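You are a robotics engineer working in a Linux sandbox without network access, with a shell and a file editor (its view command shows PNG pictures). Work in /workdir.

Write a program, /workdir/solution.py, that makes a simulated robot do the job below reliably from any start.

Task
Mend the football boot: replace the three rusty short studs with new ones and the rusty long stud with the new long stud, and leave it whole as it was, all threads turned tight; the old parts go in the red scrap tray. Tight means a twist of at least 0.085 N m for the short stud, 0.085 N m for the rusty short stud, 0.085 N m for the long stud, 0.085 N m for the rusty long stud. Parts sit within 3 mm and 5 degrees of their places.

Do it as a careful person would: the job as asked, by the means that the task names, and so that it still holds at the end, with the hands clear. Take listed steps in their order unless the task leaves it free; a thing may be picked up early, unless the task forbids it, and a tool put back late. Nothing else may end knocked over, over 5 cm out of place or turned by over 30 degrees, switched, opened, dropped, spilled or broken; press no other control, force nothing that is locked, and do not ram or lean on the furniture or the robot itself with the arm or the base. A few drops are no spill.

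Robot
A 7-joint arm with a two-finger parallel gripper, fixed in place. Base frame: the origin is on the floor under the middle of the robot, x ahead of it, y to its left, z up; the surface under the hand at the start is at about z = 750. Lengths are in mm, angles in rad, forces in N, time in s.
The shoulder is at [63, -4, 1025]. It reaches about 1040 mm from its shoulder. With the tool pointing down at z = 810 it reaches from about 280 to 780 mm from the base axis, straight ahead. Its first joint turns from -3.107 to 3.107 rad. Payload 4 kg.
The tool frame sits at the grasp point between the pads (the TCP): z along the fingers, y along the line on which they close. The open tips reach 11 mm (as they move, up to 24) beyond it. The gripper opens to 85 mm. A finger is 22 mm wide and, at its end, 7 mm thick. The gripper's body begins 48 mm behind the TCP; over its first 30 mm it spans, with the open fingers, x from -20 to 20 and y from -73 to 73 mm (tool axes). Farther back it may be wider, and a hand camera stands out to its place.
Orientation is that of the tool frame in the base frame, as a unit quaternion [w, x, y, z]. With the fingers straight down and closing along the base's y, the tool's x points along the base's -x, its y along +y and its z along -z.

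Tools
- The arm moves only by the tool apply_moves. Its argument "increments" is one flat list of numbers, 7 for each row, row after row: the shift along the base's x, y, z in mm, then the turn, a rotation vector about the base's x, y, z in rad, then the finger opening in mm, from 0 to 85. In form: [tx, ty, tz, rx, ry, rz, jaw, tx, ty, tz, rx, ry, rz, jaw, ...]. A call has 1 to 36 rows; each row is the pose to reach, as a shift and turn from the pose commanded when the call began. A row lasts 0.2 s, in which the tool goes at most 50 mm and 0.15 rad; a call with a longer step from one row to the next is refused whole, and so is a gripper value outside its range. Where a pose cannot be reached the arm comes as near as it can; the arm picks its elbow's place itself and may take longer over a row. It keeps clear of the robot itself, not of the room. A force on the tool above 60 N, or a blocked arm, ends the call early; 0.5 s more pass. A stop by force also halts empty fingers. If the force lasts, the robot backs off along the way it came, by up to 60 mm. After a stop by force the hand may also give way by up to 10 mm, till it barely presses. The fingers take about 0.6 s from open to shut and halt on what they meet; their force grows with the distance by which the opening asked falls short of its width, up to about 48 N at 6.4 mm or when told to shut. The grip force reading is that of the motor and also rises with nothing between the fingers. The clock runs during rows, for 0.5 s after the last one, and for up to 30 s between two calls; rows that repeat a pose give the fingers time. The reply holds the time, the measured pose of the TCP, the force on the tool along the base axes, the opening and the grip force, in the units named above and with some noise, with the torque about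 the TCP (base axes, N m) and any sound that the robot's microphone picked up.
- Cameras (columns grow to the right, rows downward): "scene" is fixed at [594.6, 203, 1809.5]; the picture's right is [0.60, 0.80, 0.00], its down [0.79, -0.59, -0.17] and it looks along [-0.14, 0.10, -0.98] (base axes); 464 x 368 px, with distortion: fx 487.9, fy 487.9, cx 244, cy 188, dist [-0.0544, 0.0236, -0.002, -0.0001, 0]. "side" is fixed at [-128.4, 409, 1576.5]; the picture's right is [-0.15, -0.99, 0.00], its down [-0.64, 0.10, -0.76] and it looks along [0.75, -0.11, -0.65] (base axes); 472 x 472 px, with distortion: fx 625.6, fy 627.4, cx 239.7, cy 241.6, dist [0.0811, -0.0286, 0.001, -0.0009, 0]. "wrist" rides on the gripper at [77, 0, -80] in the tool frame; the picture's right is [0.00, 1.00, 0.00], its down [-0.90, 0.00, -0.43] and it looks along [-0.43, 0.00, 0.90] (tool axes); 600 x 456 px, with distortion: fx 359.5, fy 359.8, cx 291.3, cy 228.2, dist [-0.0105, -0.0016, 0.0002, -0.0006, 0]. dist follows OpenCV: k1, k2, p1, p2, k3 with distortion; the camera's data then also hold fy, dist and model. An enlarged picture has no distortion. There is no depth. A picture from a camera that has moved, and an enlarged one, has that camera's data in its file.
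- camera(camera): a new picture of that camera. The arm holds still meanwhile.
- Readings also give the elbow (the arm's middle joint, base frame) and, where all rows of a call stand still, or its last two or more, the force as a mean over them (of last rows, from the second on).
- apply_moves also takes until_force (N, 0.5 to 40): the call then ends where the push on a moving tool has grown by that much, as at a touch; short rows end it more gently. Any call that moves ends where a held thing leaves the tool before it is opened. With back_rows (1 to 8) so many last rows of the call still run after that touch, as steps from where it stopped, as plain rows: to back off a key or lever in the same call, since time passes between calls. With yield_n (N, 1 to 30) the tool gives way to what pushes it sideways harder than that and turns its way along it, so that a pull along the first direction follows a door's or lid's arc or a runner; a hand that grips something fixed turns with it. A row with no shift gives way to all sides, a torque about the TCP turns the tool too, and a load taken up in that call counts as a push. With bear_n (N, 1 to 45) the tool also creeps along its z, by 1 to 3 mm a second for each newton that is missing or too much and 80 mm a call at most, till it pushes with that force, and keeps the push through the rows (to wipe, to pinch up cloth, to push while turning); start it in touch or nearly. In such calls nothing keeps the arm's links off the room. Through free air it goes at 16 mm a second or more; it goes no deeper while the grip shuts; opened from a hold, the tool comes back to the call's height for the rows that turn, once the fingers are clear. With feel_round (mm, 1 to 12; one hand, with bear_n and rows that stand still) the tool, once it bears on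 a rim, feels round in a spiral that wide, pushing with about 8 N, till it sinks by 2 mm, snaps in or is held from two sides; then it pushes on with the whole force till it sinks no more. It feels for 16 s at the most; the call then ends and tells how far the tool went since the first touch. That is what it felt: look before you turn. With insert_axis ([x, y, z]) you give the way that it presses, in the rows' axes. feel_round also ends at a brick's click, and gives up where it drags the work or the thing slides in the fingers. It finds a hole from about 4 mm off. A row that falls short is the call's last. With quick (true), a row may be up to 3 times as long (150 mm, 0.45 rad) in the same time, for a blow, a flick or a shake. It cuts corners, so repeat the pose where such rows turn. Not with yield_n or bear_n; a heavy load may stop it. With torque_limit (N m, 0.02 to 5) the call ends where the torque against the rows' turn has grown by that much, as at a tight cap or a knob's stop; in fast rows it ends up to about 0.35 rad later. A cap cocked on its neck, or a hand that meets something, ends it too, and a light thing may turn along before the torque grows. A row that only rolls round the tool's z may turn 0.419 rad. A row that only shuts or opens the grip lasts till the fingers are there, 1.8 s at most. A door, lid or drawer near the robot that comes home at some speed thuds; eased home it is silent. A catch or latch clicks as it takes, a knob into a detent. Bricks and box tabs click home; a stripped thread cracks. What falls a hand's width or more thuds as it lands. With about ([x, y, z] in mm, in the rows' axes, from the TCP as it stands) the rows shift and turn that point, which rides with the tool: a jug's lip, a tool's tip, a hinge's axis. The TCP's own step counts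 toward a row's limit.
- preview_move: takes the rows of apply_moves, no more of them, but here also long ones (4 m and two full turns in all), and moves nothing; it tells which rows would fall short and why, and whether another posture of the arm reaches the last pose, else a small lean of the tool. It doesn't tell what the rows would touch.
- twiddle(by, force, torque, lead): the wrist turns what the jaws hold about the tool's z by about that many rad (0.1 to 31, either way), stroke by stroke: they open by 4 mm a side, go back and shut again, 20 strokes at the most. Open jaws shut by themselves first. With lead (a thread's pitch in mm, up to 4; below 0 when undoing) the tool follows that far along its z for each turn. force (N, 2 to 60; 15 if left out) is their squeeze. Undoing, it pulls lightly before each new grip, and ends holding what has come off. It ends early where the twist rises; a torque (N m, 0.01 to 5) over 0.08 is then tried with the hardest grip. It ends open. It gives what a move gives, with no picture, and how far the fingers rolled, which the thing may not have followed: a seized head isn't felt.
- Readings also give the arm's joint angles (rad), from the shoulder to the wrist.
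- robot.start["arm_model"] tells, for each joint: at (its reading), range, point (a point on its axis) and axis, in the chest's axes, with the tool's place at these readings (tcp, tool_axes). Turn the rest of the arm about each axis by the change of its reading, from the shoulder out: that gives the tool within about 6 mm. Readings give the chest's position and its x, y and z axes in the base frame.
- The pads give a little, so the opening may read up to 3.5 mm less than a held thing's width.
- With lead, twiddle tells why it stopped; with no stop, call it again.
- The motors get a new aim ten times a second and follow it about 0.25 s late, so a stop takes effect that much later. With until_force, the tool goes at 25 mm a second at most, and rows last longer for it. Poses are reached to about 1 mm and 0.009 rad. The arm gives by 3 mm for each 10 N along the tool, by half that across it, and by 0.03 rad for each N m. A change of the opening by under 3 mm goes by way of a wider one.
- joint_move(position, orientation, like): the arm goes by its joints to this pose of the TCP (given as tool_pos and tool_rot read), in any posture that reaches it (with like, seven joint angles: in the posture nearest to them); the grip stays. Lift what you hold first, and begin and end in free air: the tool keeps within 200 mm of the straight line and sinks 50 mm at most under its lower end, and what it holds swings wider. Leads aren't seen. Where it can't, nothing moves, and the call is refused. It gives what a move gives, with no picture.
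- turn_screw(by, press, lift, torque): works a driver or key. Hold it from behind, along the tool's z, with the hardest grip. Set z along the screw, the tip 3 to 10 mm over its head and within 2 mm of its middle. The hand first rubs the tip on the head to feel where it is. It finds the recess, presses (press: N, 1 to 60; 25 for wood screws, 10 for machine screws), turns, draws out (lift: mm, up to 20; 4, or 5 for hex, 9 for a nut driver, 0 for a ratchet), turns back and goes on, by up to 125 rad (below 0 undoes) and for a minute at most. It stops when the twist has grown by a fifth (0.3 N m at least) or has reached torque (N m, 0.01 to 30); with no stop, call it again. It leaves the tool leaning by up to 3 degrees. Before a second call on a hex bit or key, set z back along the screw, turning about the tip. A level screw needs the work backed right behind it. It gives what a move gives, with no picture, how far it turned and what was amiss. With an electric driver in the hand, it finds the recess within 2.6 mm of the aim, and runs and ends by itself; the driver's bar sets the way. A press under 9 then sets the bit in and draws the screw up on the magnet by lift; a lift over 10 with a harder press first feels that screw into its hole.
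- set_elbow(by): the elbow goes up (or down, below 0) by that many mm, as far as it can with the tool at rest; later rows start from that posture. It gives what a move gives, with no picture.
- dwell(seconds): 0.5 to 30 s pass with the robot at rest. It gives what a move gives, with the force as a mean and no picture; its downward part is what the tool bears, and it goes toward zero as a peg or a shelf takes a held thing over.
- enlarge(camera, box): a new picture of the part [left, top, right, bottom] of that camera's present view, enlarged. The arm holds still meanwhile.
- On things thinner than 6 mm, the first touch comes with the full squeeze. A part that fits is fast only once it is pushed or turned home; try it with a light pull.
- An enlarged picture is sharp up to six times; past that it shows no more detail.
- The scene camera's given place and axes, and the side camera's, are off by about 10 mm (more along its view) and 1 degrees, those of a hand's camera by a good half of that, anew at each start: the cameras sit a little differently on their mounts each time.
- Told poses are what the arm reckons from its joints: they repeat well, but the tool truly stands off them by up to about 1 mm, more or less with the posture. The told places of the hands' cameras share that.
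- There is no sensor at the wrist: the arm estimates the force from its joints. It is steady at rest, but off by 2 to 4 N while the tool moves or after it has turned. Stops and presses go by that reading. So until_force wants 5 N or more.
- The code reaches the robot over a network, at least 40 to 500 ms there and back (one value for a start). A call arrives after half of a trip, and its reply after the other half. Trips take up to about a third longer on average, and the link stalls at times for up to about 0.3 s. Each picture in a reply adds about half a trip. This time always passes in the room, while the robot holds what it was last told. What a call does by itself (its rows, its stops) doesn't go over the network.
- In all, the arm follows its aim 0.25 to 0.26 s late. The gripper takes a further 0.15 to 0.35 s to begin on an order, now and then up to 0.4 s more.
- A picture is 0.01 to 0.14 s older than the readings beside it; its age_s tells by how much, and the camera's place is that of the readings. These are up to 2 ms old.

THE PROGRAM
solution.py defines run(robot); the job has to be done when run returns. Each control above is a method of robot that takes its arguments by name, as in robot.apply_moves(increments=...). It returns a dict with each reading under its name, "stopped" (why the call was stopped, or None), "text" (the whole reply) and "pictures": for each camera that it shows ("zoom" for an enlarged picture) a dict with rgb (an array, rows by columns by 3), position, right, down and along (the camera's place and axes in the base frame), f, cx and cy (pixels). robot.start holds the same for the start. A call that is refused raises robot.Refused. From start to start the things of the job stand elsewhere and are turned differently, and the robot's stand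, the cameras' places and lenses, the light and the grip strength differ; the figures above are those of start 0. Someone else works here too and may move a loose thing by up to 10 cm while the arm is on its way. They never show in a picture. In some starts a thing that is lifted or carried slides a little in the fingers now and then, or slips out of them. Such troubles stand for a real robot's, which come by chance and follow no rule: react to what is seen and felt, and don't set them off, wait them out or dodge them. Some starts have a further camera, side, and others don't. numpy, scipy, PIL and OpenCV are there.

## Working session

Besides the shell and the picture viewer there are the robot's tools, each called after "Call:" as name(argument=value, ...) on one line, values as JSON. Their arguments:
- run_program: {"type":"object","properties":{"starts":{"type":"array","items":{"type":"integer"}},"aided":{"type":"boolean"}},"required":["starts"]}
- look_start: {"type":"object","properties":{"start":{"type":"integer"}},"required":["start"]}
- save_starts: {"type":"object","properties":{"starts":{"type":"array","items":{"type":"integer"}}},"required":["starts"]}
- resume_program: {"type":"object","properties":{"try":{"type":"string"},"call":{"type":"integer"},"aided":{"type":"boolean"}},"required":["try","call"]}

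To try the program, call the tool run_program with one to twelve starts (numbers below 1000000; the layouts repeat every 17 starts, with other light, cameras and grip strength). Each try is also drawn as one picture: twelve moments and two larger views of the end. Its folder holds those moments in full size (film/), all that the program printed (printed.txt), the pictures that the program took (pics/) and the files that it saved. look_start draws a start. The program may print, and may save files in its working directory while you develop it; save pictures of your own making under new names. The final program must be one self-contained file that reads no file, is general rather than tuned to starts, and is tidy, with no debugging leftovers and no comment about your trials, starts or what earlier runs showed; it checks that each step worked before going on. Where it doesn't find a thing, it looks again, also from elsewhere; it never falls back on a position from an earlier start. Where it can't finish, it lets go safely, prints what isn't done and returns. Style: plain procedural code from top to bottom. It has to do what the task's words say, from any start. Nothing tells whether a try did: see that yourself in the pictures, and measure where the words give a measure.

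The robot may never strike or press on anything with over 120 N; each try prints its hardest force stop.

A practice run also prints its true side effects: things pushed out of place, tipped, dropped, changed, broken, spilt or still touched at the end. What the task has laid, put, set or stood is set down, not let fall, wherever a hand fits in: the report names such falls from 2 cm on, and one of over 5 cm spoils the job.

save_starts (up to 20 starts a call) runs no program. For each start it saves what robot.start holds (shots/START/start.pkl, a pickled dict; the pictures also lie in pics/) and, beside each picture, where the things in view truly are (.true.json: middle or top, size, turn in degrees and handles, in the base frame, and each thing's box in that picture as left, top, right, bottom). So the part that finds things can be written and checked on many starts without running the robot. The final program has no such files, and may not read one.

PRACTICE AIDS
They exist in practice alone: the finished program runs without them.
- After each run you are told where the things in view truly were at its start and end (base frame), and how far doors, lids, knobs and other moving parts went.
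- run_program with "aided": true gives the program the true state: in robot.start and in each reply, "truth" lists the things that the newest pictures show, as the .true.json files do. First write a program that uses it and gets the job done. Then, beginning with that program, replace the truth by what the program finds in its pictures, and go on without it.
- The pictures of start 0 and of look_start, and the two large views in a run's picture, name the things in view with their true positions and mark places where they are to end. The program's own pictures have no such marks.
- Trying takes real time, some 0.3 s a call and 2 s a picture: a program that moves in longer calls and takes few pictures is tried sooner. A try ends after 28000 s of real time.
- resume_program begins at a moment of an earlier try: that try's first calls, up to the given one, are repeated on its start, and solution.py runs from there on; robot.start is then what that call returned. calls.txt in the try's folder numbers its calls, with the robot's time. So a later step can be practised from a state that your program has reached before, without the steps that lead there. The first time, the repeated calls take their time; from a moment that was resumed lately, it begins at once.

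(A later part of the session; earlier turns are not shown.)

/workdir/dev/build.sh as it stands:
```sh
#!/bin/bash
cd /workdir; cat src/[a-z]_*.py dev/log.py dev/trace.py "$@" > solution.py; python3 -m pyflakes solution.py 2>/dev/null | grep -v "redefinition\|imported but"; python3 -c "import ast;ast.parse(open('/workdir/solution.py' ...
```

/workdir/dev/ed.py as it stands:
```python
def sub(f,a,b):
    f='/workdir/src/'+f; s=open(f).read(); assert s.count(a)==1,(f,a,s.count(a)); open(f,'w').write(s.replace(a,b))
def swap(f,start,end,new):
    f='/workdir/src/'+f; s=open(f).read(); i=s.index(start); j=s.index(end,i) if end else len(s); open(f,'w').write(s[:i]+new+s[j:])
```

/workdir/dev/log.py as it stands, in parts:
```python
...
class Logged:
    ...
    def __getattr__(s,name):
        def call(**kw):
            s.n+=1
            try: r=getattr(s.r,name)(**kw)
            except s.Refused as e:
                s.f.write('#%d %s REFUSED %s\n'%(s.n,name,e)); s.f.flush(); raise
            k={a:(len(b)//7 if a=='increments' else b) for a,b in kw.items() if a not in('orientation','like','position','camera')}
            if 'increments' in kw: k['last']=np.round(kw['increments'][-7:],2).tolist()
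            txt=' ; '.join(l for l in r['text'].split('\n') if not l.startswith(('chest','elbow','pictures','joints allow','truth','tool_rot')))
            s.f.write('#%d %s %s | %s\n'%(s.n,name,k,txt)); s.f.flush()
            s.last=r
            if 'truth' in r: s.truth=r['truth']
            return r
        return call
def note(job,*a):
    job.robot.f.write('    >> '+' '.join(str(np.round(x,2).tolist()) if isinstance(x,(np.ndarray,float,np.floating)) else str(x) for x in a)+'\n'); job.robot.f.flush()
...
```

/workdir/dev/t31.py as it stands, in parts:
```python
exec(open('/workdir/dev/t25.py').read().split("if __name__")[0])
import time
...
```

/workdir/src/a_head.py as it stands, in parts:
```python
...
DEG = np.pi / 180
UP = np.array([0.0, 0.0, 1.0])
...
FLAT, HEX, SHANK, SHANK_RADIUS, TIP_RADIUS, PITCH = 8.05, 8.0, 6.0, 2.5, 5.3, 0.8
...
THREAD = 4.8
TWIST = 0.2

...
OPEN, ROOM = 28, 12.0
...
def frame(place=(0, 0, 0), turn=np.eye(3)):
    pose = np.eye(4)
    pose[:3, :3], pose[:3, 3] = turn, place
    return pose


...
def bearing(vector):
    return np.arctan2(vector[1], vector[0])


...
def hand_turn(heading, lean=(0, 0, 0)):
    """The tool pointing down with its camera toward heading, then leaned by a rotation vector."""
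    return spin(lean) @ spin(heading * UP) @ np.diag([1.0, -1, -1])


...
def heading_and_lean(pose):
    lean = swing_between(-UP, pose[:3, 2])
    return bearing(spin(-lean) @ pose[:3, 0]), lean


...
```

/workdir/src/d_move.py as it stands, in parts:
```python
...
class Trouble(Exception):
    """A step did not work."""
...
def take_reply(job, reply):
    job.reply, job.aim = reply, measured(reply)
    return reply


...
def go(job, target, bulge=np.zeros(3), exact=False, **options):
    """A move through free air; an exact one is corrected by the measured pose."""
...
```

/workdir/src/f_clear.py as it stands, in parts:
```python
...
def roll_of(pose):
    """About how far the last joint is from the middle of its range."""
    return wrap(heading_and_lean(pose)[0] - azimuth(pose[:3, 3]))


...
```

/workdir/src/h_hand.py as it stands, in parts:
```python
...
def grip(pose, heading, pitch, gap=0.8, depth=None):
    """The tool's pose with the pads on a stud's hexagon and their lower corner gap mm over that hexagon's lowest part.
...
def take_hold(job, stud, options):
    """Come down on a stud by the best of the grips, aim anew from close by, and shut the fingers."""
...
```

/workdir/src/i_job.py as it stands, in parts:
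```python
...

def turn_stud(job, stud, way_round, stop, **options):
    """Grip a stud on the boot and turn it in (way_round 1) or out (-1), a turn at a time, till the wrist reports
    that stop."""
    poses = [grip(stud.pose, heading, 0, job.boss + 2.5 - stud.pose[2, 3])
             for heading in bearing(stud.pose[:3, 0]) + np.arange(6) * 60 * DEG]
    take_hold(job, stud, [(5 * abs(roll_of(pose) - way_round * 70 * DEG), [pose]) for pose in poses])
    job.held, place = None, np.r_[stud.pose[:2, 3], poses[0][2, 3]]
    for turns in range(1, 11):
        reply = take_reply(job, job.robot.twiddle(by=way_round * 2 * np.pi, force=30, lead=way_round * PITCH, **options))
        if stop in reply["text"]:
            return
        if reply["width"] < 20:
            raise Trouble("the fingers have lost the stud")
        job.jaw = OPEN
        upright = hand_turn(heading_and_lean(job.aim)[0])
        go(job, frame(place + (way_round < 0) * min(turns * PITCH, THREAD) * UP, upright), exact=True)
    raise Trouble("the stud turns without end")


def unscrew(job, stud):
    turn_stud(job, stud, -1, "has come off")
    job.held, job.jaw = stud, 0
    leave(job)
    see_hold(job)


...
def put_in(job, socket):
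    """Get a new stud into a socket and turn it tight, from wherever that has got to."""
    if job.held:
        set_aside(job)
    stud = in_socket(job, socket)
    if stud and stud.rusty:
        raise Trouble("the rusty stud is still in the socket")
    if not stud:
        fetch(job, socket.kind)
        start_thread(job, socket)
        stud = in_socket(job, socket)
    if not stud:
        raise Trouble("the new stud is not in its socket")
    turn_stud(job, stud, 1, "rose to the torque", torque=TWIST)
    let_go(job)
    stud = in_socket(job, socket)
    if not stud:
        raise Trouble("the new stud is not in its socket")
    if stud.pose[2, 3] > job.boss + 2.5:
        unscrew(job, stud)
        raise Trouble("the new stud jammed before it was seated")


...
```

```bash
cd /workdir && cat > /tmp/e.py <<'E'
import sys; sys.path.insert(0,'/workdir/dev')
from ed import *
swap('i_job.py','def turn_stud(','def unscrew(','''def turn_stud(job, stud, way_round, **options):
    """Grip a stud on the boot and turn it out (way_round -1) till it comes off, or in (1) till it will not budge."""
    poses = [grip(stud.pose, heading, 0, job.boss + 2.5 - stud.pose[2, 3])
             for heading in bearing(stud.pose[:3, 0]) + np.arange(6) * 60 * DEG]
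    take_hold(job, stud, [(5 * abs(roll_of(pose) - way_round * 70 * DEG), [pose]) for pose in poses])
    job.held, place = None, np.r_[stud.pose[:2, 3], poses[0][2, 3]]
    for turns in range(1, 13):
        reply = job.robot.twiddle(by=way_round * 2 * np.pi, force=30, lead=way_round * PITCH, **options)
        take_reply(job, reply)
        if "has come off" in reply["text"]:
            return
        if "rose to the torque" in reply["text"] and way_round > 0 and reply["fingers rolled"] < 0.15:
            return
        if reply["width"] < 20:
            raise Trouble("the fingers have lost the stud")
        job.jaw = OPEN
        upright = hand_turn(heading_and_lean(job.aim)[0])
        go(job, frame(place + (way_round < 0) * min(turns * PITCH, THREAD) * UP, upright), exact=True)
    raise Trouble("the stud turns without end")


''')
sub('i_job.py','turn_stud(job, stud, -1, "has come off")','turn_stud(job, stud, -1)')
sub('i_job.py','turn_stud(job, stud, 1, "rose to the torque", torque=TWIST)','turn_stud(job, stud, 1, torque=TWIST)')
sub('a_head.py','TWIST = 0.2','TWIST = 0.22')
s=open('/workdir/dev/log.py').read()
s=s.replace("            s.last=r\n","""            s.last=r
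            if name=='twiddle' and not isinstance(r.get('fingers rolled'),float):
                s.f.write('    >> NO ROLLED KEY %s\\n'%list(r)); m=re.search(r'fingers rolled: (\\S+)',r['text']); r['fingers rolled']=float(m.group(1)) if m else 9
""")
open('/workdir/dev/log.py','w').write(s)
E
python3 /tmp/e.py; dev/build.sh
```

```text
(no output)
```

Call:
run_program(starts=[31,26,29,17,19,21,22,25,27,30,32,33], aided=true)

```text
start 31: the program ran to its end; ended at 3645 s after 995 calls; force stops 0; side effects: none; picture: runs/020_start31/film.png
truly, at the start (base frame, mm): short stud middle [543.0, 53.0, 761.0], turned 156.0 degrees; short stud middle [661.0, 216.0, 775.0], turned -80.0 degrees; short stud middle [649.0, -36.0, 918.0], turned 0.0 degrees; short stud middle [697.0, 184.0, 775.0], turned -80.0 degrees; long stud middle [720.0, 226.0, 778.0], turned -80.0 degrees; long stud middle [699.0, 94.0, 922.0], turned 0.0 degrees; rusty short stud middle [655.0, -88.0, 918.0], turned 0.0 degrees; rusty short stud middle [701.0, -88.0, 918.0], turned 0.0 degrees; rusty short stud middle [707.0, -36.0, 918.0], turned 0.0 degrees; rusty long stud middle [656.0, 94.0, 922.0], turned 0.0 degrees; scrap tray top [675.0, -165.0, 754.0], turned 68.0 degrees
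truly, at the end (base frame, mm): short stud middle [701.0, -88.0, 918.0], turned -170.0 degrees; short stud middle [655.0, -88.0, 918.0], turned -47.0 degrees; short stud middle [649.0, -36.0, 918.0], turned 0.0 degrees; short stud middle [707.0, -36.0, 918.0], turned 20.0 degrees; long stud middle [656.0, 94.0, 922.0], turned -80.0 degrees; long stud middle [699.0, 94.0, 922.0], turned 0.0 degrees; rusty short stud middle [682.0, -176.0, 762.0], turned 135.0 degrees; rusty short stud middle [665.0, -190.0, 762.0], turned -25.0 degrees; rusty short stud middle [659.0, -138.0, 763.0], turned -12.0 degrees; rusty long stud middle [702.0, -166.0, 762.0], turned 73.0 degrees; scrap tray top [675.0, -164.0, 754.0], turned 68.0 degrees; water mister trigger middle [685.0, 283.0, 915.0], turned to -0.0 degrees (shut 0.0, open 22.0); conditioner bottle pump middle [790.0, -119.0, 897.0], slid to -0.0 (shut 0.0, open 11.0); lid middle [790.0, 54.0, 838.0], turned 90.0 degrees; lid middle [789.0, 9.0, 811.0], turned 90.0 degrees; lid middle [787.0, -31.0, 811.0], turned 90.0 degrees
truly, parts that move: conditioner bottle pump slides from 0 (shut) to 11 (open) mm: -0 at the start, -0 to -0 on the way, -0 at the end; water mister trigger turns from 0 (shut) to 22 (open) degrees: -0 at the start, -0 to -0 on the way, -0 at the end; amber soap bottle pump slides from 0 (shut) to 11 (open) mm: -0 at the start, -0 to -0 on the way, -0 at the end; acetone dish pump slides from 0 (shut) to 6 (open) mm: -0 at the start, -0 to -0 on the way, -0 at the end; white foam cleaner bottle pump slides from 0 (shut) to 11 (open) mm: -0 at the start, -0 to -0 on the way, -0 at the end
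take out: the hand finds no room
take out: the hand finds no room
take out: the hand finds no room

start 26: the program ran to its end; ended at 3227 s after 762 calls; force stops 0; side effects: none; picture: runs/020_start26/film.png
truly, at the start (base frame, mm): short stud middle [549.0, 118.0, 761.0], turned -103.0 degrees; short stud middle [617.0, 124.0, 775.0], turned -90.0 degrees; short stud middle [599.0, -136.0, 918.0], turned 0.0 degrees; short stud middle [647.0, 86.0, 775.0], turned -90.0 degrees; long stud middle [677.0, 124.0, 778.0], turned -90.0 degrees; long stud middle [650.0, -6.0, 922.0], turned 0.0 degrees; rusty short stud middle [605.0, -188.0, 918.0], turned 0.0 degrees; rusty short stud middle [651.0, -188.0, 918.0], turned 0.0 degrees; rusty short stud middle [657.0, -136.0, 918.0], turned 0.0 degrees; rusty long stud middle [607.0, -6.0, 922.0], turned 0.0 degrees; scrap tray top [509.0, -202.0, 754.0], turned -33.0 degrees; water mister trigger middle [635.0, 183.0, 915.0], turned to -0.0 degrees (shut 0.0, open 22.0); white water mister middle [635.0, 209.0, 854.0], turned 90.0 degrees; amber soap bottle pump middle [738.0, 130.0, 907.0], slid to -0.0 (shut 0.0, open 11.0); stud rack middle [632.0, 105.0, 760.0], turned -90.0 degrees; lid middle [773.0, 71.0, 901.0], turned 15.0 degrees
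truly, at the end (base frame, mm): short stud middle [657.0, -136.0, 918.0], turned -49.0 degrees; short stud middle [651.0, -188.0, 918.0], turned -50.0 degrees; short stud middle [599.0, -136.0, 918.0], turned 0.0 degrees; short stud middle [605.0, -188.0, 918.0], turned 10.0 degrees; long stud middle [607.0, -6.0, 922.0], turned -111.0 degrees; long stud middle [650.0, -6.0, 922.0], turned 0.0 degrees; rusty short stud middle [518.0, -187.0, 763.0], turned -60.0 degrees; rusty short stud middle [498.0, -230.0, 765.0], turned 152.0 degrees; rusty short stud middle [491.0, -207.0, 763.0], turned -139.0 degrees; rusty long stud middle [527.0, -217.0, 768.0], turned -175.0 degrees; scrap tray top [510.0, -202.0, 754.0], turned -33.0 degrees; red scrap tray middle [510.0, -202.0, 764.0], turned -33.0 degrees; conditioner bottle pump middle [740.0, -219.0, 897.0], slid to -0.0 (shut 0.0, open 11.0); water mister trigger middle [635.0, 183.0, 915.0], turned to -0.0 degrees (shut 0.0, open 22.0); lid middle [741.0, -46.0, 838.0], turned 90.0 degrees; lid middle [737.0, -131.0, 811.0], turned 90.0 degrees
truly, parts that move: water mister trigger turns from 0 (shut) to 22 (open) degrees: -0 at the start, -0 to -0 on the way, -0 at the end; amber soap bottle pump slides from 0 (shut) to 11 (open) mm: -0 at the start, -0 to -0 on the way, -0 at the end; conditioner bottle pump slides from 0 (shut) to 11 (open) mm: -0 at the start, -0 to -0 on the way, -0 at the end; white foam cleaner bottle pump slides from 0 (shut) to 11 (open) mm: -0 at the start, -0 to -0 on the way, -0 at the end; acetone dish pump slides from 0 (shut) to 6 (open) mm: -0 at the start, -0 to -0 on the way, -0 at the end

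start 29: the program did not end by itself; ended at 56 s after 55 calls; force stops 0; side effects: none; picture: runs/020_start29/film.png
truly, at the start (base frame, mm): short stud middle [618.0, -54.0, 761.0], turned 86.0 degrees; short stud middle [667.0, 124.0, 775.0], turned -90.0 degrees; short stud middle [649.0, -136.0, 918.0], turned 0.0 degrees; short stud middle [697.0, 86.0, 775.0], turned -90.0 degrees; long stud middle [727.0, 124.0, 778.0], turned -90.0 degrees; long stud middle [700.0, -6.0, 922.0], turned 0.0 degrees; rusty short stud middle [655.0, -188.0, 918.0], turned 0.0 degrees; rusty short stud middle [701.0, -188.0, 918.0], turned 0.0 degrees; rusty short stud middle [707.0, -136.0, 918.0], turned 0.0 degrees; rusty long stud middle [657.0, -6.0, 922.0], turned 0.0 degrees; scrap tray top [563.0, -169.0, 754.0], turned 59.0 degrees
truly, at the end (base frame, mm): short stud middle [618.0, -54.0, 761.0], turned 86.0 degrees; short stud middle [667.0, 124.0, 775.0], turned -90.0 degrees; short stud middle [649.0, -136.0, 918.0], turned 0.0 degrees; short stud middle [697.0, 86.0, 775.0], turned -90.0 degrees; long stud middle [727.0, 124.0, 778.0], turned -90.0 degrees; long stud middle [700.0, -6.0, 922.0], turned 0.0 degrees; rusty short stud middle [655.0, -188.0, 918.0], turned 0.0 degrees; rusty short stud middle [701.0, -188.0, 918.0], turned 0.0 degrees; rusty short stud middle [707.0, -136.0, 918.0], turned 0.0 degrees; rusty long stud middle [657.0, -6.0, 922.0], turned 0.0 degrees; scrap tray top [563.0, -169.0, 754.0], turned 59.0 degrees; water mister trigger middle [685.0, 183.0, 915.0], turned to -0.0 degrees (shut 0.0, open 22.0); amber soap bottle pump middle [788.0, 130.0, 907.0], slid to -0.0 (shut 0.0, open 11.0);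 white water mister middle [685.0, 209.0, 854.0], turned 90.0 degrees; lid middle [823.0, 71.0, 901.0], turned 15.0 degrees; amber soap bottle middle [788.0, 132.0, 818.0], turned 60.0 degrees
truly, parts that move: water mister trigger turns from 0 (shut) to 22 (open) degrees: -0 at the start, -0 to -0 on the way, -0 at the end; conditioner bottle pump slides from 0 (shut) to 11 (open) mm: -0 at the start, -0 to -0 on the way, -0 at the end; white foam cleaner bottle pump slides from 0 (shut) to 11 (open) mm: -0 at the start, -0 to -0 on the way, -0 at the end; amber soap bottle pump slides from 0 (shut) to 11 (open) mm: -0 at the start, -0 to -0 on the way, -0 at the end

start 17: the program ran to its end; ended at 3633 s after 1104 calls; force stops 0; side effects: rusty stud is still touched; picture: runs/020_start17/film.png
truly, at the start (base frame, mm): short stud middle [501.0, 268.0, 761.0], turned -145.0 degrees; short stud middle [422.0, 508.0, 775.0], turned -45.0 degrees; short stud middle [590.0, 327.0, 918.0], turned 45.0 degrees; short stud middle [470.0, 502.0, 775.0], turned -45.0 degrees; long stud middle [464.0, 550.0, 778.0], turned -45.0 degrees; long stud middle [534.0, 455.0, 922.0], turned 45.0 degrees; rusty short stud middle [631.0, 295.0, 918.0], turned 45.0 degrees; rusty short stud middle [664.0, 327.0, 918.0], turned 45.0 degrees; rusty short stud middle [631.0, 368.0, 918.0], turned 45.0 degrees; rusty long stud middle [504.0, 425.0, 922.0], turned 45.0 degrees; scrap tray top [694.0, 262.0, 754.0], turned 143.0 degrees; water mister trigger middle [390.0, 578.0, 915.0], turned to -0.0 degrees (shut 0.0, open 22.0)
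truly, at the end (base frame, mm): short stud middle [664.0, 327.0, 918.0], turned -121.0 degrees; short stud middle [631.0, 368.0, 918.0], turned 0.0 degrees; short stud middle [590.0, 327.0, 918.0], turned 45.0 degrees; short stud middle [631.0, 295.0, 918.0], turned 30.0 degrees; long stud middle [464.0, 550.0, 778.0], turned -45.0 degrees; long stud middle [534.0, 455.0, 922.0], turned 45.0 degrees; rusty short stud middle [713.0, 283.0, 763.0], turned 173.0 degrees; rusty short stud middle [671.0, 228.0, 762.0], turned 131.0 degrees; rusty short stud middle [703.0, 250.0, 763.0], turned 142.0 degrees; rusty long stud middle [775.0, 175.0, 1047.0], turned 78.0 degrees; scrap tray top [694.0, 261.0, 754.0], turned 143.0 degrees; white foam cleaner bottle pump middle [860.0, 300.0, 947.0], slid to -0.0 (shut 0.0, open 11.0); white foam cleaner bottle middle [858.0, 299.0, 864.0], turned 145.0 degrees; lid middle [812.0, 383.0, 921.0], turned 123.0 degrees; conditioner bottle pump middle [749.0, 368.0, 897.0], slid to -0.0 (shut 0.0, open 11.0); small mixing cup middle [907.0, 219.0, 842.0], turned 135.0 degrees
truly, parts that move: water mister trigger turns from 0 (shut) to 22 (open) degrees: -0 at the start, -0 to -0 on the way, -0 at the end; conditioner bottle pump slides from 0 (shut) to 11 (open) mm: -0 at the start, -0 to -0 on the way, -0 at the end; amber soap bottle pump slides from 0 (shut) to 11 (open) mm: -0 at the start, -0 to -0 on the way, -0 at the end; acetone dish pump slides from 0 (shut) to 6 (open) mm: -0 at the start, -0 to -0 on the way, -0 at the end; white foam cleaner bottle pump slides from 0 (shut) to 11 (open) mm: -0 at the start, -0 to -0 on the way, -0 at the end
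take out: the hand finds no room
take out: the hand finds no room
take out: the hand finds no room
take out: the hand finds no room
take out: the hand finds no room
take out: the hand finds no room
take out: the hand finds no room
Not done for the long stud's socket at [504. 424. 920.]: its rusty stud is not in the tray.
set aside: the hand finds no room
set aside: the hand finds no room
set aside: the hand finds no room
set aside: the hand finds no room
set aside: the hand finds no room
set aside: the hand finds no room
set aside: the hand finds no room
Not done: there is no place to put the held stud, so the work ends here.

start 19: the program ran to its end; ended at 1804 s after 803 calls; force stops 0; side effects: none; picture: runs/020_start19/film.png
truly, at the start (base frame, mm): short stud middle [513.0, 152.0, 761.0], turned 89.0 degrees; short stud middle [559.0, 233.0, 775.0], turned -90.0 degrees; short stud middle [549.0, -36.0, 918.0], turned 0.0 degrees; short stud middle [589.0, 195.0, 775.0], turned -90.0 degrees; long stud middle [619.0, 233.0, 778.0], turned -90.0 degrees; long stud middle [599.0, 94.0, 922.0], turned 0.0 degrees; rusty short stud middle [555.0, -88.0, 918.0], turned 0.0 degrees; rusty short stud middle [601.0, -88.0, 918.0], turned 0.0 degrees; rusty short stud middle [607.0, -36.0, 918.0], turned 0.0 degrees; rusty long stud middle [556.0, 94.0, 922.0], turned 0.0 degrees; scrap tray top [582.0, -205.0, 754.0], turned -90.0 degrees; conditioner bottle pump middle [690.0, -119.0, 897.0], slid to -0.0 (shut 0.0, open 11.0); white foam cleaner bottle pump middle [720.0, -246.0, 947.0], slid to -0.0 (shut 0.0, open 11.0); lid middle [746.0, -153.0, 921.0], turned 78.0 degrees; conditioner bottle middle [688.0, -118.0, 813.0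], turned 110.0 degrees; white foam cleaner bottle middle [719.0, -245.0, 864.0], turned 100.0 degrees
truly, at the end (base frame, mm): short stud middle [607.0, -36.0, 918.0], turned 19.0 degrees; short stud middle [285.0, 391.0, 758.0], turned 126.0 degrees; short stud middle [549.0, -36.0, 918.0], turned 0.0 degrees; short stud middle [589.0, 195.0, 775.0], turned -90.0 degrees; long stud middle [619.0, 233.0, 778.0], turned -90.0 degrees; long stud middle [599.0, 94.0, 922.0], turned 0.0 degrees; rusty short stud middle [555.0, -88.0, 918.0], turned 0.0 degrees; rusty short stud middle [614.0, -214.0, 765.0], turned -81.0 degrees; rusty short stud middle [577.0, -214.0, 765.0], turned -173.0 degrees; rusty long stud middle [556.0, 94.0, 922.0], turned 0.0 degrees; scrap tray top [583.0, -205.0, 754.0], turned -90.0 degrees; water mister trigger middle [585.0, 283.0, 915.0], turned to -0.0 degrees (shut 0.0, open 22.0); amber soap bottle pump middle [688.0, 230.0, 907.0], slid to -0.0 (shut 0.0, open 11.0); white water mister middle [585.0, 309.0, 854.0], turned 90.0 degrees; lid middle [723.0, 171.0, 901.0], turned 15.0 degrees; amber soap bottle middle [688.0, 232.0, 818.0], turned 60.0 degrees
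truly, parts that move: conditioner bottle pump slides from 0 (shut) to 11 (open) mm: -0 at the start, -0 to -0 on the way, -0 at the end; white foam cleaner bottle pump slides from 0 (shut) to 11 (open) mm: -0 at the start, -0 to -0 on the way, -0 at the end; water mister trigger turns from 0 (shut) to 22 (open) degrees: -0 at the start, -0 to -0 on the way, -0 at the end; amber soap bottle pump slides from 0 (shut) to 11 (open) mm: -0 at the start, -0 to -0 on the way, -0 at the end; acetone dish pump slides from 0 (shut) to 6 (open) mm: -0 at the start, -0 to -0 on the way, -0 at the end
put in: the stud does not find the socket
put in: the hand finds no room
put in: the hand finds no room
put in: the hand finds no room
put in: the hand finds no room
put in: the hand finds no room
put in: the arm stopped on its way: stopped in row 1: the held thing left the tool; the commanded pose is now the measured one
Not done for the short stud's socket at [601. -88. 920.]: it has no tight new stud.
set aside: the hand finds no room
set aside: the hand finds no room
set aside: the hand finds no room
set aside: the hand finds no room
set aside: the hand finds no room
set aside: the hand finds no room
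set aside: the hand finds no room
Not done: there is no place to put the held stud, so the work ends here.

start 21: the program ran to its end; ended at 3505 s after 832 calls; force stops 0; side effects: none; picture: runs/020_start21/film.png
truly, at the start (base frame, mm): short stud middle [592.0, 219.0, 761.0], turned 24.0 degrees; short stud middle [665.0, 164.0, 775.0], turned -94.0 degrees; short stud middle [649.0, -86.0, 918.0], turned 0.0 degrees; short stud middle [692.0, 124.0, 775.0], turned -94.0 degrees; long stud middle [724.0, 159.0, 778.0], turned -94.0 degrees; long stud middle [699.0, 44.0, 922.0], turned 0.0 degrees; rusty short stud middle [655.0, -138.0, 918.0], turned 0.0 degrees; rusty short stud middle [701.0, -138.0, 918.0], turned 0.0 degrees; rusty short stud middle [707.0, -86.0, 918.0], turned 0.0 degrees; rusty long stud middle [656.0, 44.0, 922.0], turned 0.0 degrees; scrap tray top [580.0, -180.0, 754.0], turned 70.0 degrees; water mister trigger middle [685.0, 233.0, 915.0], turned to -0.0 degrees (shut 0.0, open 22.0)
truly, at the end (base frame, mm): short stud middle [701.0, -138.0, 918.0], turned 11.0 degrees; short stud middle [707.0, -86.0, 918.0], turned -40.0 degrees; short stud middle [649.0, -86.0, 918.0], turned 0.0 degrees; short stud middle [655.0, -138.0, 918.0], turned -11.0 degrees; long stud middle [656.0, 44.0, 922.0], turned -110.0 degrees; long stud middle [699.0, 44.0, 922.0], turned 0.0 degrees; rusty short stud middle [594.0, -185.0, 763.0], turned 45.0 degrees; rusty short stud middle [571.0, -190.0, 765.0], turned -20.0 degrees; rusty short stud middle [572.0, -157.0, 765.0], turned 163.0 degrees; rusty long stud middle [548.0, -160.0, 768.0], turned 12.0 degrees; scrap tray top [581.0, -180.0, 754.0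], turned 70.0 degrees; red scrap tray middle [581.0, -180.0, 764.0], turned 70.0 degrees; water mister trigger middle [685.0, 233.0, 915.0], turned to -0.0 degrees (shut 0.0, open 22.0); conditioner bottle pump middle [790.0, -169.0, 897.0], slid to -0.0 (shut 0.0, open 11.0); lid middle [790.0, 4.0, 838.0], turned 90.0 degrees; lid middle [789.0, -41.0, 811.0], turned 90.0 degrees
truly, parts that move: water mister trigger turns from 0 (shut) to 22 (open) degrees: -0 at the start, -0 to -0 on the way, -0 at the end; conditioner bottle pump slides from 0 (shut) to 11 (open) mm: -0 at the start, -0 to -0 on the way, -0 at the end; amber soap bottle pump slides from 0 (shut) to 11 (open) mm: -0 at the start, -0 to -0 on the way, -0 at the end; acetone dish pump slides from 0 (shut) to 6 (open) mm: -0 at the start, -0 to -0 on the way, -0 at the end; white foam cleaner bottle pump slides from 0 (shut) to 11 (open) mm: -0 at the start, -0 to -0 on the way, -0 at the end
put in: it found no way there; nothing moved

start 22: the program ran to its end; ended at 3112 s after 673 calls; force stops 0; side effects: none; picture: runs/020_start22/film.png
truly, at the start (base frame, mm): short stud middle [560.0, -185.0, 761.0], turned 59.0 degrees; short stud middle [609.0, 119.0, 775.0], turned -84.0 degrees; short stud middle [599.0, -136.0, 918.0], turned 0.0 degrees; short stud middle [642.0, 84.0, 775.0], turned -84.0 degrees; long stud middle [668.0, 125.0, 778.0], turned -84.0 degrees; long stud middle [650.0, -6.0, 922.0], turned 0.0 degrees; rusty short stud middle [605.0, -188.0, 918.0], turned 0.0 degrees; rusty short stud middle [651.0, -188.0, 918.0], turned 0.0 degrees; rusty short stud middle [657.0, -136.0, 918.0], turned 0.0 degrees; rusty long stud middle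 [607.0, -6.0, 922.0], turned 0.0 degrees; scrap tray top [632.0, -305.0, 754.0], turned -90.0 degrees; water mister trigger middle [635.0, 183.0, 915.0], turned to -0.0 degrees (shut 0.0, open 22.0)
truly, at the end (base frame, mm): short stud middle [605.0, -188.0, 918.0], turned 140.0 degrees; short stud middle [651.0, -188.0, 918.0], turned -52.0 degrees; short stud middle [599.0, -136.0, 918.0], turned 0.0 degrees; short stud middle [657.0, -136.0, 918.0], turned -42.0 degrees; long stud middle [607.0, -6.0, 922.0], turned -60.0 degrees; long stud middle [650.0, -6.0, 922.0], turned 0.0 degrees; rusty short stud middle [614.0, -317.0, 763.0], turned -173.0 degrees; rusty short stud middle [594.0, -309.0, 764.0], turned 83.0 degrees; rusty short stud middle [664.0, -314.0, 765.0], turned -87.0 degrees; rusty long stud middle [648.0, -307.0, 762.0], turned -165.0 degrees; scrap tray top [634.0, -305.0, 754.0], turned -90.0 degrees; water mister trigger middle [635.0, 183.0, 915.0], turned to -0.0 degrees (shut 0.0, open 22.0); lid middle [741.0, -46.0, 838.0], turned 90.0 degrees; conditioner bottle pump middle [740.0, -219.0, 897.0], slid to -0.0 (shut 0.0, open 11.0); amber soap bottle pump middle [738.0, 130.0, 907.0], slid to -0.0 (shut 0.0, open 11.0); lid middle [739.0, -91.0, 811.0], turned 90.0 degrees
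truly, parts that move: water mister trigger turns from 0 (shut) to 22 (open) degrees: -0 at the start, -0 to -0 on the way, -0 at the end; conditioner bottle pump slides from 0 (shut) to 11 (open) mm: -0 at the start, -0 to -0 on the way, -0 at the end; amber soap bottle pump slides from 0 (shut) to 11 (open) mm: -0 at the start, -0 to -0 on the way, -0 at the end; acetone dish pump slides from 0 (shut) to 6 (open) mm: -0 at the start, -0 to -0 on the way, -0 at the end; white foam cleaner bottle pump slides from 0 (shut) to 11 (open) mm: -0 at the start, -0 to -0 on the way, -0 at the end

start 25: the program ran to its end; ended at 9666 s after 4160 calls; force stops 0; side effects: none; picture: runs/020_start25/film.png
truly, at the start (base frame, mm): short stud middle [480.0, -210.0, 761.0], turned -65.0 degrees; short stud middle [561.0, 60.0, 775.0], turned -93.0 degrees; short stud middle [549.0, -186.0, 918.0], turned 0.0 degrees; short stud middle [589.0, 21.0, 775.0], turned -93.0 degrees; long stud middle [621.0, 57.0, 778.0], turned -93.0 degrees; long stud middle [600.0, -56.0, 922.0], turned 0.0 degrees; rusty short stud middle [555.0, -238.0, 918.0], turned 0.0 degrees; rusty short stud middle [601.0, -238.0, 918.0], turned 0.0 degrees; rusty short stud middle [607.0, -186.0, 918.0], turned 0.0 degrees; rusty long stud middle [557.0, -56.0, 922.0], turned 0.0 degrees; scrap tray top [589.0, -323.0, 754.0], turned -179.0 degrees; water mister trigger middle [585.0, 133.0, 915.0], turned to -0.0 degrees (shut 0.0, open 22.0)
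truly, at the end (base frame, mm): short stud middle [458.0, -98.0, 759.0], turned -118.0 degrees; short stud middle [555.0, -238.0, 918.0], turned -110.0 degrees; short stud middle [549.0, -186.0, 918.0], turned 0.0 degrees; short stud middle [601.0, -238.0, 918.0], turned -61.0 degrees; long stud middle [621.0, 57.0, 778.0], turned -93.0 degrees; long stud middle [600.0, -56.0, 922.0], turned 0.0 degrees; rusty short stud middle [571.0, -364.0, 762.0], turned -33.0 degrees; rusty short stud middle [595.0, -340.0, 762.0], turned -29.0 degrees; rusty short stud middle [576.0, -311.0, 762.0], turned -37.0 degrees; rusty long stud middle [619.0, -346.0, 768.0], turned 28.0 degrees; scrap tray top [590.0, -323.0, 754.0], turned -179.0 degrees; white foam cleaner bottle pump middle [720.0, -396.0, 947.0], slid to -0.0 (shut 0.0, open 11.0); white foam cleaner bottle middle [719.0, -395.0, 864.0], turned 100.0 degrees; lid middle [746.0, -303.0, 921.0], turned 78.0 degrees; conditioner bottle pump middle [690.0, -269.0, 897.0], slid to -0.0 (shut 0.0, open 11.0); small mixing cup middle [697.0, -486.0, 842.0], turned 90.0 degrees
truly, parts that move: water mister trigger turns from 0 (shut) to 22 (open) degrees: -0 at the start, -0 to -0 on the way, -0 at the end; conditioner bottle pump slides from 0 (shut) to 11 (open) mm: -0 at the start, -0 to -0 on the way, -0 at the end; amber soap bottle pump slides from 0 (shut) to 11 (open) mm: -0 at the start, -0 to -0 on the way, -0 at the end; acetone dish pump slides from 0 (shut) to 6 (open) mm: -0 at the start, -0 to -0 on the way, -0 at the end; white foam cleaner bottle pump slides from 0 (shut) to 11 (open) mm: -0 at the start, -0 to -0 on the way, -0 at the end; shoe tongue turns from 0 (shut) to 16 (open) degrees: -0 at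 the start, -0 to -0 on the way, -0 at the end
put in: the stud that is wanted is nowhere in sight
put in: the stud that is wanted is nowhere in sight
put in: the stud that is wanted is nowhere in sight
put in: the stud that is wanted is nowhere in sight
put in: the stud that is wanted is nowhere in sight
put in: the stud that is wanted is nowhere in sight
put in: the stud that is wanted is nowhere in sight
Not done for the short stud's socket at [ 607. -186.  921.]: it has no tight new stud.
put in: the stud does not find the socket
put in: the arm stopped on its way: stopped in row 1: the held thing left the tool; the commanded pose is now the measured one
put in: the hand finds no room
put in: the hand finds no room
put in: the hand finds no room
put in: the hand finds no room
put in: the hand finds no room
Not done for the long stud's socket at [557. -56. 922.]: it has no tight new stud.
set aside: the hand finds no room
set aside: the hand finds no room
set aside: the hand finds no room
set aside: the hand finds no room
set aside: the hand finds no room
set aside: the hand finds no room
set aside: the hand finds no room
Not done: there is no place to put the held stud, so the work ends here.

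start 27: the program ran to its end; ended at 4086 s after 1092 calls; force stops 0; side effects: none; picture: runs/020_start27/film.png
truly, at the start (base frame, mm): short stud middle [502.0, 103.0, 761.0], turned -80.0 degrees; short stud middle [570.0, 107.0, 775.0], turned -93.0 degrees; short stud middle [549.0, -136.0, 918.0], turned 0.0 degrees; short stud middle [598.0, 67.0, 775.0], turned -93.0 degrees; long stud middle [630.0, 104.0, 778.0], turned -93.0 degrees; long stud middle [600.0, -6.0, 922.0], turned 0.0 degrees; rusty short stud middle [555.0, -188.0, 918.0], turned 0.0 degrees; rusty short stud middle [601.0, -188.0, 918.0], turned 0.0 degrees; rusty short stud middle [607.0, -136.0, 918.0], turned 0.0 degrees; rusty long stud middle [557.0, -6.0, 922.0], turned 0.0 degrees; scrap tray top [465.0, -194.0, 754.0], turned 66.0 degrees; conditioner bottle pump middle [690.0, -219.0, 897.0], slid to -0.0 (shut 0.0, open 11.0); red scrap tray middle [465.0, -194.0, 764.0], turned 66.0 degrees; lid middle [746.0, -253.0, 921.0], turned 78.0 degrees; white foam cleaner bottle pump middle [720.0, -346.0, 947.0], slid to -0.0 (shut 0.0, open 11.0); lid middle [687.0, -131.0, 811.0], turned 90.0 degrees
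truly, at the end (base frame, mm): short stud middle [555.0, -188.0, 918.0], turned -42.0 degrees; short stud middle [601.0, -188.0, 918.0], turned -50.0 degrees; short stud middle [549.0, -136.0, 918.0], turned 0.0 degrees; short stud middle [607.0, -136.0, 918.0], turned -139.0 degrees; long stud middle [557.0, -6.0, 922.0], turned -109.0 degrees; long stud middle [600.0, -6.0, 922.0], turned 0.0 degrees; rusty short stud middle [456.0, -206.0, 765.0], turned -27.0 degrees; rusty short stud middle [459.0, -168.0, 765.0], turned 157.0 degrees; rusty short stud middle [487.0, -201.0, 762.0], turned -71.0 degrees; rusty long stud middle [431.0, -171.0, 767.0], turned -114.0 degrees; scrap tray top [466.0, -193.0, 754.0], turned 66.0 degrees; red scrap tray middle [466.0, -193.0, 764.0], turned 66.0 degrees; water mister trigger middle [585.0, 183.0, 915.0], turned to -0.0 degrees (shut 0.0, open 22.0); conditioner bottle pump middle [690.0, -219.0, 897.0], slid to -0.0 (shut 0.0, open 11.0); lid middle [691.0, -46.0, 838.0], turned 90.0 degrees; lid middle [689.0, -91.0, 811.0], turned 90.0 degrees
truly, parts that move: conditioner bottle pump slides from 0 (shut) to 11 (open) mm: -0 at the start, -0 to -0 on the way, -0 at the end; white foam cleaner bottle pump slides from 0 (shut) to 11 (open) mm: -0 at the start, -0 to -0 on the way, -0 at the end; water mister trigger turns from 0 (shut) to 22 (open) degrees: -0 at the start, -0 to -0 on the way, -0 at the end; amber soap bottle pump slides from 0 (shut) to 11 (open) mm: -0 at the start, -0 to 5.1 on the way, -0 at the end; acetone dish pump slides from 0 (shut) to 6 (open) mm: -0 at the start, -0 to -0 on the way, -0 at the end

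start 30: the program ran to its end; ended at 8881 s after 3880 calls; force stops 0; side effects: stud is still touched; picture: runs/020_start30/film.png
truly, at the start (base frame, mm): short stud middle [506.0, -296.0, 761.0], turned -50.0 degrees; short stud middle [618.0, 23.0, 775.0], turned -96.0 degrees; short stud middle [599.0, -236.0, 918.0], turned 0.0 degrees; short stud middle [644.0, -18.0, 775.0], turned -96.0 degrees; long stud middle [677.0, 17.0, 778.0], turned -96.0 degrees; long stud middle [650.0, -106.0, 922.0], turned 0.0 degrees; rusty short stud middle [605.0, -288.0, 918.0], turned 0.0 degrees; rusty short stud middle [651.0, -288.0, 918.0], turned 0.0 degrees; rusty short stud middle [657.0, -236.0, 918.0], turned 0.0 degrees; rusty long stud middle [607.0, -106.0, 922.0], turned 0.0 degrees; scrap tray top [632.0, -405.0, 754.0], turned -90.0 degrees
truly, at the end (base frame, mm): short stud middle [657.0, -236.0, 918.0], turned 40.0 degrees; short stud middle [613.0, 101.0, 1041.0], turned -89.0 degrees; short stud middle [599.0, -236.0, 918.0], turned 0.0 degrees; short stud middle [605.0, -288.0, 918.0], turned 2.0 degrees; long stud middle [677.0, 17.0, 778.0], turned -96.0 degrees; long stud middle [650.0, -106.0, 922.0], turned 0.0 degrees; rusty short stud middle [600.0, -433.0, 762.0], turned -103.0 degrees; rusty short stud middle [652.0, -396.0, 765.0], turned -33.0 degrees; rusty short stud middle [635.0, -418.0, 765.0], turned -5.0 degrees; rusty long stud middle [620.0, -405.0, 762.0], turned 98.0 degrees; scrap tray top [634.0, -406.0, 754.0], turned -90.0 degrees; water mister trigger middle [635.0, 83.0, 915.0], turned to -0.0 degrees (shut 0.0, open 22.0); amber soap bottle pump middle [738.0, 30.0, 907.0], slid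 to -0.0 (shut 0.0, open 11.0); white water mister middle [635.0, 109.0, 854.0], turned 90.0 degrees; lid middle [773.0, -29.0, 901.0], turned 15.0 degrees; amber soap bottle middle [738.0, 32.0, 818.0], turned 60.0 degrees
truly, parts that move: conditioner bottle pump slides from 0 (shut) to 11 (open) mm: -0 at the start, -0 to -0 on the way, -0 at the end; water mister trigger turns from 0 (shut) to 22 (open) degrees: -0 at the start, -0 to -0 on the way, -0 at the end; amber soap bottle pump slides from 0 (shut) to 11 (open) mm: -0 at the start, -0 to -0 on the way, -0 at the end; acetone dish pump slides from 0 (shut) to 6 (open) mm: -0 at the start, -0 to -0 on the way, -0 at the end; white foam cleaner bottle pump slides from 0 (shut) to 11 (open) mm: -0 at the start, -0 to -0 on the way, -0 at the end
put in: the stud that is wanted is nowhere in sight
put in: the arm stopped on its way: None
put in: the stud that is wanted is nowhere in sight
put in: the arm stopped on its way: None
put in: the arm stopped on its way: None
put in: the stud that is wanted is nowhere in sight
put in: the stud that is wanted is nowhere in sight
Not done for the short stud's socket at [ 652. -288.  921.]: it has no tight new stud.
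take out: the hand finds no room
take out: the hand finds no room
take out: the hand finds no room
take out: the hand finds no room
put in: the stud does not find the socket
put in: the hand finds no room
put in: the hand finds no room
put in: the hand finds no room
put in: the hand finds no room
put in: the hand finds no room
put in: the hand finds no room
Not done for the long stud's socket at [ 607. -106.  921.]: it has no tight new stud.
set aside: the hand finds no room
set aside: the hand finds no room
set aside: the hand finds no room
set aside: the hand finds no room
set aside: the hand finds no room
set aside: the hand finds no room
set aside: the hand finds no room
Not done: there is no place to put the held stud, so the work ends here.

start 32: the program ran to its end; ended at 9056 s after 3897 calls; force stops 0; side effects: none; picture: runs/020_start32/film.png
truly, at the start (base frame, mm): short stud middle [446.0, -27.0, 761.0], turned -17.0 degrees; short stud middle [567.0, 174.0, 775.0], turned -90.0 degrees; short stud middle [549.0, -86.0, 918.0], turned 0.0 degrees; short stud middle [597.0, 136.0, 775.0], turned -90.0 degrees; long stud middle [627.0, 174.0, 778.0], turned -90.0 degrees; long stud middle [599.0, 44.0, 922.0], turned 0.0 degrees; rusty short stud middle [555.0, -138.0, 918.0], turned 0.0 degrees; rusty short stud middle [601.0, -138.0, 918.0], turned 0.0 degrees; rusty short stud middle [607.0, -86.0, 918.0], turned 0.0 degrees; rusty long stud middle [556.0, 44.0, 922.0], turned 0.0 degrees; scrap tray top [582.0, -255.0, 754.0], turned -90.0 degrees; water mister trigger middle [585.0, 233.0, 915.0], turned to -0.0 degrees (shut 0.0, open 22.0); conditioner bottle pump middle [690.0, -169.0, 897.0], slid to -0.0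 (shut 0.0, open 11.0); lid middle [690.0, 4.0, 838.0], turned 90.0 degrees; amber soap bottle pump middle [688.0, 180.0, 907.0], slid to -0.0 (shut 0.0, open 11.0)
truly, at the end (base frame, mm): short stud middle [601.0, -138.0, 918.0], turned 70.0 degrees; short stud middle [555.0, -138.0, 918.0], turned -50.0 degrees; short stud middle [549.0, -86.0, 918.0], turned 0.0 degrees; short stud middle [374.0, -37.0, 759.0], turned 50.0 degrees; long stud middle [627.0, 174.0, 778.0], turned -90.0 degrees; long stud middle [599.0, 44.0, 922.0], turned 0.0 degrees; rusty short stud middle [613.0, -264.0, 765.0], turned 94.0 degrees; rusty short stud middle [574.0, -265.0, 765.0], turned 3.0 degrees; rusty short stud middle [547.0, -267.0, 765.0], turned 91.0 degrees; rusty long stud middle [597.0, -234.0, 768.0], turned -23.0 degrees; scrap tray top [583.0, -255.0, 754.0], turned -90.0 degrees; water mister trigger middle [585.0, 233.0, 915.0], turned to -0.0 degrees (shut 0.0, open 22.0); white water mister middle [585.0, 259.0, 854.0], turned 90.0 degrees; amber soap bottle pump middle [688.0, 180.0, 907.0], slid to -0.0 (shut 0.0, open 11.0); lid middle [723.0, 121.0, 901.0], turned 15.0 degrees; amber soap bottle middle [687.0, 182.0, 818.0], turned 59.0 degrees
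truly, parts that move: water mister trigger turns from 0 (shut) to 22 (open) degrees: -0 at the start, -0 to -0 on the way, -0 at the end; conditioner bottle pump slides from 0 (shut) to 11 (open) mm: -0 at the start, -0 to -0 on the way, -0 at the end; amber soap bottle pump slides from 0 (shut) to 11 (open) mm: -0 at the start, -0 to 8.3 on the way, -0 at the end; white foam cleaner bottle pump slides from 0 (shut) to 11 (open) mm: -0 at the start, -0 to -0 on the way, -0 at the end; acetone dish pump slides from 0 (shut) to 6 (open) mm: -0 at the start, -0 to -0 on the way, -0 at the end
put in: the arm stopped on its way: stopped in row 1: the force on the tool changed by as much as was asked; the commanded pose now lies on the row's line, as far along as the tool got
put in: the arm stopped on its way: stopped in row 2: the force on the tool changed by as much as was asked; the commanded pose now lies on the row's line, as far along as the tool got
put in: the arm stopped on its way: stopped in row 2: the force on the tool changed by as much as was asked; the commanded pose now lies on the row's line, as far along as the tool got
put in: the arm stopped on its way: stopped in row 2: the force on the tool changed by as much as was asked; the commanded pose now lies on the row's line, as far along as the tool got
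put in: it found no way there; nothing moved
put in: the arm stopped on its way: stopped in row 2: the force on the tool changed by as much as was asked; the commanded pose now lies on the row's line, as far along as the tool got
put in: the arm stopped on its way: stopped in row 2: the force on the tool changed by as much as was asked; the commanded pose now lies on the row's line, as far along as the tool got
Not done for the short stud's socket at [607. -85. 920.]: it has no tight new stud.
put in: the thread has not taken
put in: the hand finds no room
put in: the hand finds no room
put in: the hand finds no room
put in: the hand finds no room
put in: the arm stopped on its way: stopped in row 1: the held thing left the tool; the commanded pose is now the measured one
put in: the hand finds no room
Not done for the long stud's socket at [556.  45. 920.]: it has no tight new stud.
set aside: the hand finds no room
set aside: the hand finds no room
set aside: the hand finds no room
set aside: the hand finds no room
set aside: the hand finds no room
set aside: the hand finds no room
set aside: the hand finds no room
Not done: there is no place to put the held stud, so the work ends here.

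start 33: the program ran to its end; ended at 3145 s after 739 calls; force stops 0; side effects: none; picture: runs/020_start33/film.png
truly, at the start (base frame, mm): short stud middle [545.0, 7.0, 761.0], turned -171.0 degrees; short stud middle [606.0, 126.0, 775.0], turned -87.0 degrees; short stud middle [599.0, -136.0, 918.0], turned 0.0 degrees; short stud middle [638.0, 90.0, 775.0], turned -87.0 degrees; long stud middle [666.0, 130.0, 778.0], turned -87.0 degrees; long stud middle [650.0, -6.0, 922.0], turned 0.0 degrees; rusty short stud middle [605.0, -188.0, 918.0], turned 0.0 degrees; rusty short stud middle [651.0, -188.0, 918.0], turned 0.0 degrees; rusty short stud middle [657.0, -136.0, 918.0], turned 0.0 degrees; rusty long stud middle [607.0, -6.0, 922.0], turned 0.0 degrees; scrap tray top [506.0, -116.0, 754.0], turned 29.0 degrees; red scrap tray middle [506.0, -116.0, 764.0], turned 29.0 degrees; conditioner bottle pump middle [740.0, -219.0, 897.0], slid to -0.0 (shut 0.0, open 11.0); white foam cleaner bottle pump middle [770.0, -346.0, 947.0], slid to -0.0 (shut 0.0, open 11.0); lid middle [796.0, -253.0, 921.0], turned 78.0 degrees
truly, at the end (base frame, mm): short stud middle [657.0, -136.0, 918.0], turned 140.0 degrees; short stud middle [605.0, -188.0, 918.0], turned -40.0 degrees; short stud middle [599.0, -136.0, 918.0], turned 0.0 degrees; short stud middle [651.0, -188.0, 918.0], turned 9.0 degrees; long stud middle [607.0, -6.0, 922.0], turned -40.0 degrees; long stud middle [650.0, -6.0, 922.0], turned 0.0 degrees; rusty short stud middle [498.0, -83.0, 765.0], turned -161.0 degrees; rusty short stud middle [477.0, -110.0, 765.0], turned 106.0 degrees; rusty short stud middle [502.0, -112.0, 765.0], turned 16.0 degrees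; rusty long stud middle [514.0, -144.0, 768.0], turned 162.0 degrees; scrap tray top [506.0, -116.0, 754.0], turned 29.0 degrees; red scrap tray middle [506.0, -116.0, 764.0], turned 29.0 degrees; conditioner bottle pump middle [740.0, -219.0, 897.0], slid to -0.0 (shut 0.0, open 11.0); water mister trigger middle [635.0, 183.0, 915.0], turned to -0.0 degrees (shut 0.0, open 22.0); lid middle [741.0, -46.0, 838.0], turned 90.0 degrees; lid middle [737.0, -131.0, 811.0], turned 90.0 degrees
truly, parts that move: conditioner bottle pump slides from 0 (shut) to 11 (open) mm: -0 at the start, -0 to -0 on the way, -0 at the end; white foam cleaner bottle pump slides from 0 (shut) to 11 (open) mm: -0 at the start, -0 to -0 on the way, -0 at the end; water mister trigger turns from 0 (shut) to 22 (open) degrees: -0 at the start, -0 to -0 on the way, -0 at the end; amber soap bottle pump slides from 0 (shut) to 11 (open) mm: -0 at the start, -0 to -0 on the way, -0 at the end; acetone dish pump slides from 0 (shut) to 6 (open) mm: -0 at the start, -0 to -0 on the way, -0 at the end
```

```bash
cd /workdir
ls -la --time-style=full-iso runs/020_start*/log.txt | awk '{print $7,$9}'; tail -3 runs/020_start29/log.txt | cut -c1-200; cat runs/020_start29/printed.txt
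```

```text
06:21:26.145817333 runs/020_start17/log.txt
05:34:46.653683500 runs/020_start19/log.txt
06:10:32.047261175 runs/020_start21/log.txt
06:00:33.597757453 runs/020_start22/log.txt
08:51:56.366249034 runs/020_start25/log.txt
06:00:42.181757864 runs/020_start26/log.txt
06:27:19.249834213 runs/020_start27/log.txt
04:36:58.673517708 runs/020_start29/log.txt
08:34:30.834199051 runs/020_start30/log.txt
06:15:43.217800939 runs/020_start31/log.txt
08:41:22.122218713 runs/020_start32/log.txt
05:57:04.413747453 runs/020_start33/log.txt
#53 apply_moves {'increments': 3, 'last': [45.55, 29.64, 0.24, -0.0, -0.0, -0.0, 85.0]} | t: 54.2 ; tool_pos: [650.2, 227.7, 1063.9] ; wrist_force: [-2.7, -5.1, -0.5] ; torque: [0.71, -0.14, 0.11] ; w
#54 enlarge {'box': [0, 0, 600, 456]} | 0.98 times; it has an f, cx and cy of its own
#55 apply_moves {'increments': 1, 'last': [0.0, 0.0, 0.0, 0.0, 0.0, 0.0, 28.0]} | t: 55.8 ; tool_pos: [650.0, 227.6, 1064.1] ; wrist_force: [-2.9, -5.0, -0.8] ; mean force: [-2.84, -4.98, -0.73] ; tor
```

```bash
cd /workdir && grep '>>' runs/020_start19/log.txt | grep -v "survey sole" | cut -c1-190 | sed -n '28,62p'
```

```text
    >> plan [601.31, -88.06, 939.86] roll -80.81 pitch 0.0 far [601.31, -88.06, 974.86] gap 10.78 cpu 0.02
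    >> close022 moved [-0.01, 0.02, 0.0] score 0.7 width 16.1 TRUTH rusty short stud err [0.3, -0.0, -0.2] yaw 0.0(30) tilt 0(0)
    >> hold023 [-0.56, 0.0, 26.9] -> [1.01, 0.0, 27.3] pitch 0.0 -> 0.0 best 0.44 TRUTH rusty short stud err [0.1, 0.2, -0.3] yaw 1.0(-149) tilt 0(1)
    >> plan [612.61, -213.48, 787.3] roll 30.05 pitch 0.0 far [612.61, -213.48, 974.0] gap 5.26 cpu 2.01
    >> hold024 [1.01, 0.0, 27.3] -> [1.01, 0.0, 27.3] pitch 0.0 -> 0.0 best 0.55 TRUTH rusty short stud err [-0.4, 0.4, -0.2] yaw -81.0(129) tilt 0(0)
    >> bring short 0.1
    >> identify id025 [601.34, -88.12, 919.86] None [] cpu 3.91
    >> identify id026 [601.34, -88.12, 919.86] None [] cpu 3.87
    >> identify id027 [524.74, 185.76, 766.86] None [] cpu 4.13
    >> identify id028 [524.74, 185.76, 766.86] None [] cpu 4.41
    >> identify id029 [533.58, -240.08, 768.71] None [] cpu 4.49
    >> identify id030 [533.58, -240.08, 768.71] None [] cpu 4.38
    >> identify id031 [558.95, 229.26, 777.15] short False 0.68 -0.01 [558.96, 232.49, 770.04] tilt 0.0 TRUTH short stud err [-0.0, -0.5, 0.0] yaw -90.0(60) tilt 0(0) cpu 0.76
    >> plan [551.34, 232.49, 796.64] roll -25.3 pitch 40.0 far [551.34, 232.49, 974.0] gap 11.89 cpu 0.92
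    >> close032 moved [-0.18, 0.24, 0.0] score 0.58 width 16.1 TRUTH short stud err [0.8, 0.7, 0.0] yaw -90.0(60) tilt 0(0)
    >> hold033 [-11.76, 0.0, 24.71] -> [-11.76, 0.0, 24.71] pitch 40.24 -> 40.24 best 0.44 TRUTH short stud err [0.0, -0.1, 1.5] yaw -90.0(60) tilt 0(0)
    >> plan [594.82, -90.64, 944.17] roll 29.5 pitch 40.24 far [594.82, -90.64, 979.17] gap 12.0 cpu 0.06
    >> hold034 [-11.76, 0.0, 24.71] -> [-11.76, 0.0, 24.71] pitch 40.24 -> 40.24 best 0.45 TRUTH short stud err [-0.4, 0.6, 0.7] yaw -70.0(80) tilt 0(0)
    >> bring short 4.13
    >> TROUBLE ('the stud does not find the socket',)
    >> TROUBLE ('the hand finds no room',)
    >> TROUBLE ('the hand finds no room',)
    >> TROUBLE ('the hand finds no room',)
    >> TROUBLE ('the hand finds no room',)
    >> TROUBLE ('the hand finds no room',)
    >> TROUBLE ('the arm stopped on its way: stopped in row 1: the held thing left the tool; the commanded pose is now the measured one',)
    >> TROUBLE ('the hand finds no room',)
    >> TROUBLE ('the hand finds no room',)
    >> TROUBLE ('the hand finds no room',)
    >> TROUBLE ('the hand finds no room',)
    >> TROUBLE ('the hand finds no room',)
    >> TROUBLE ('the hand finds no room',)
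    >> TROUBLE ('the hand finds no room',)
```

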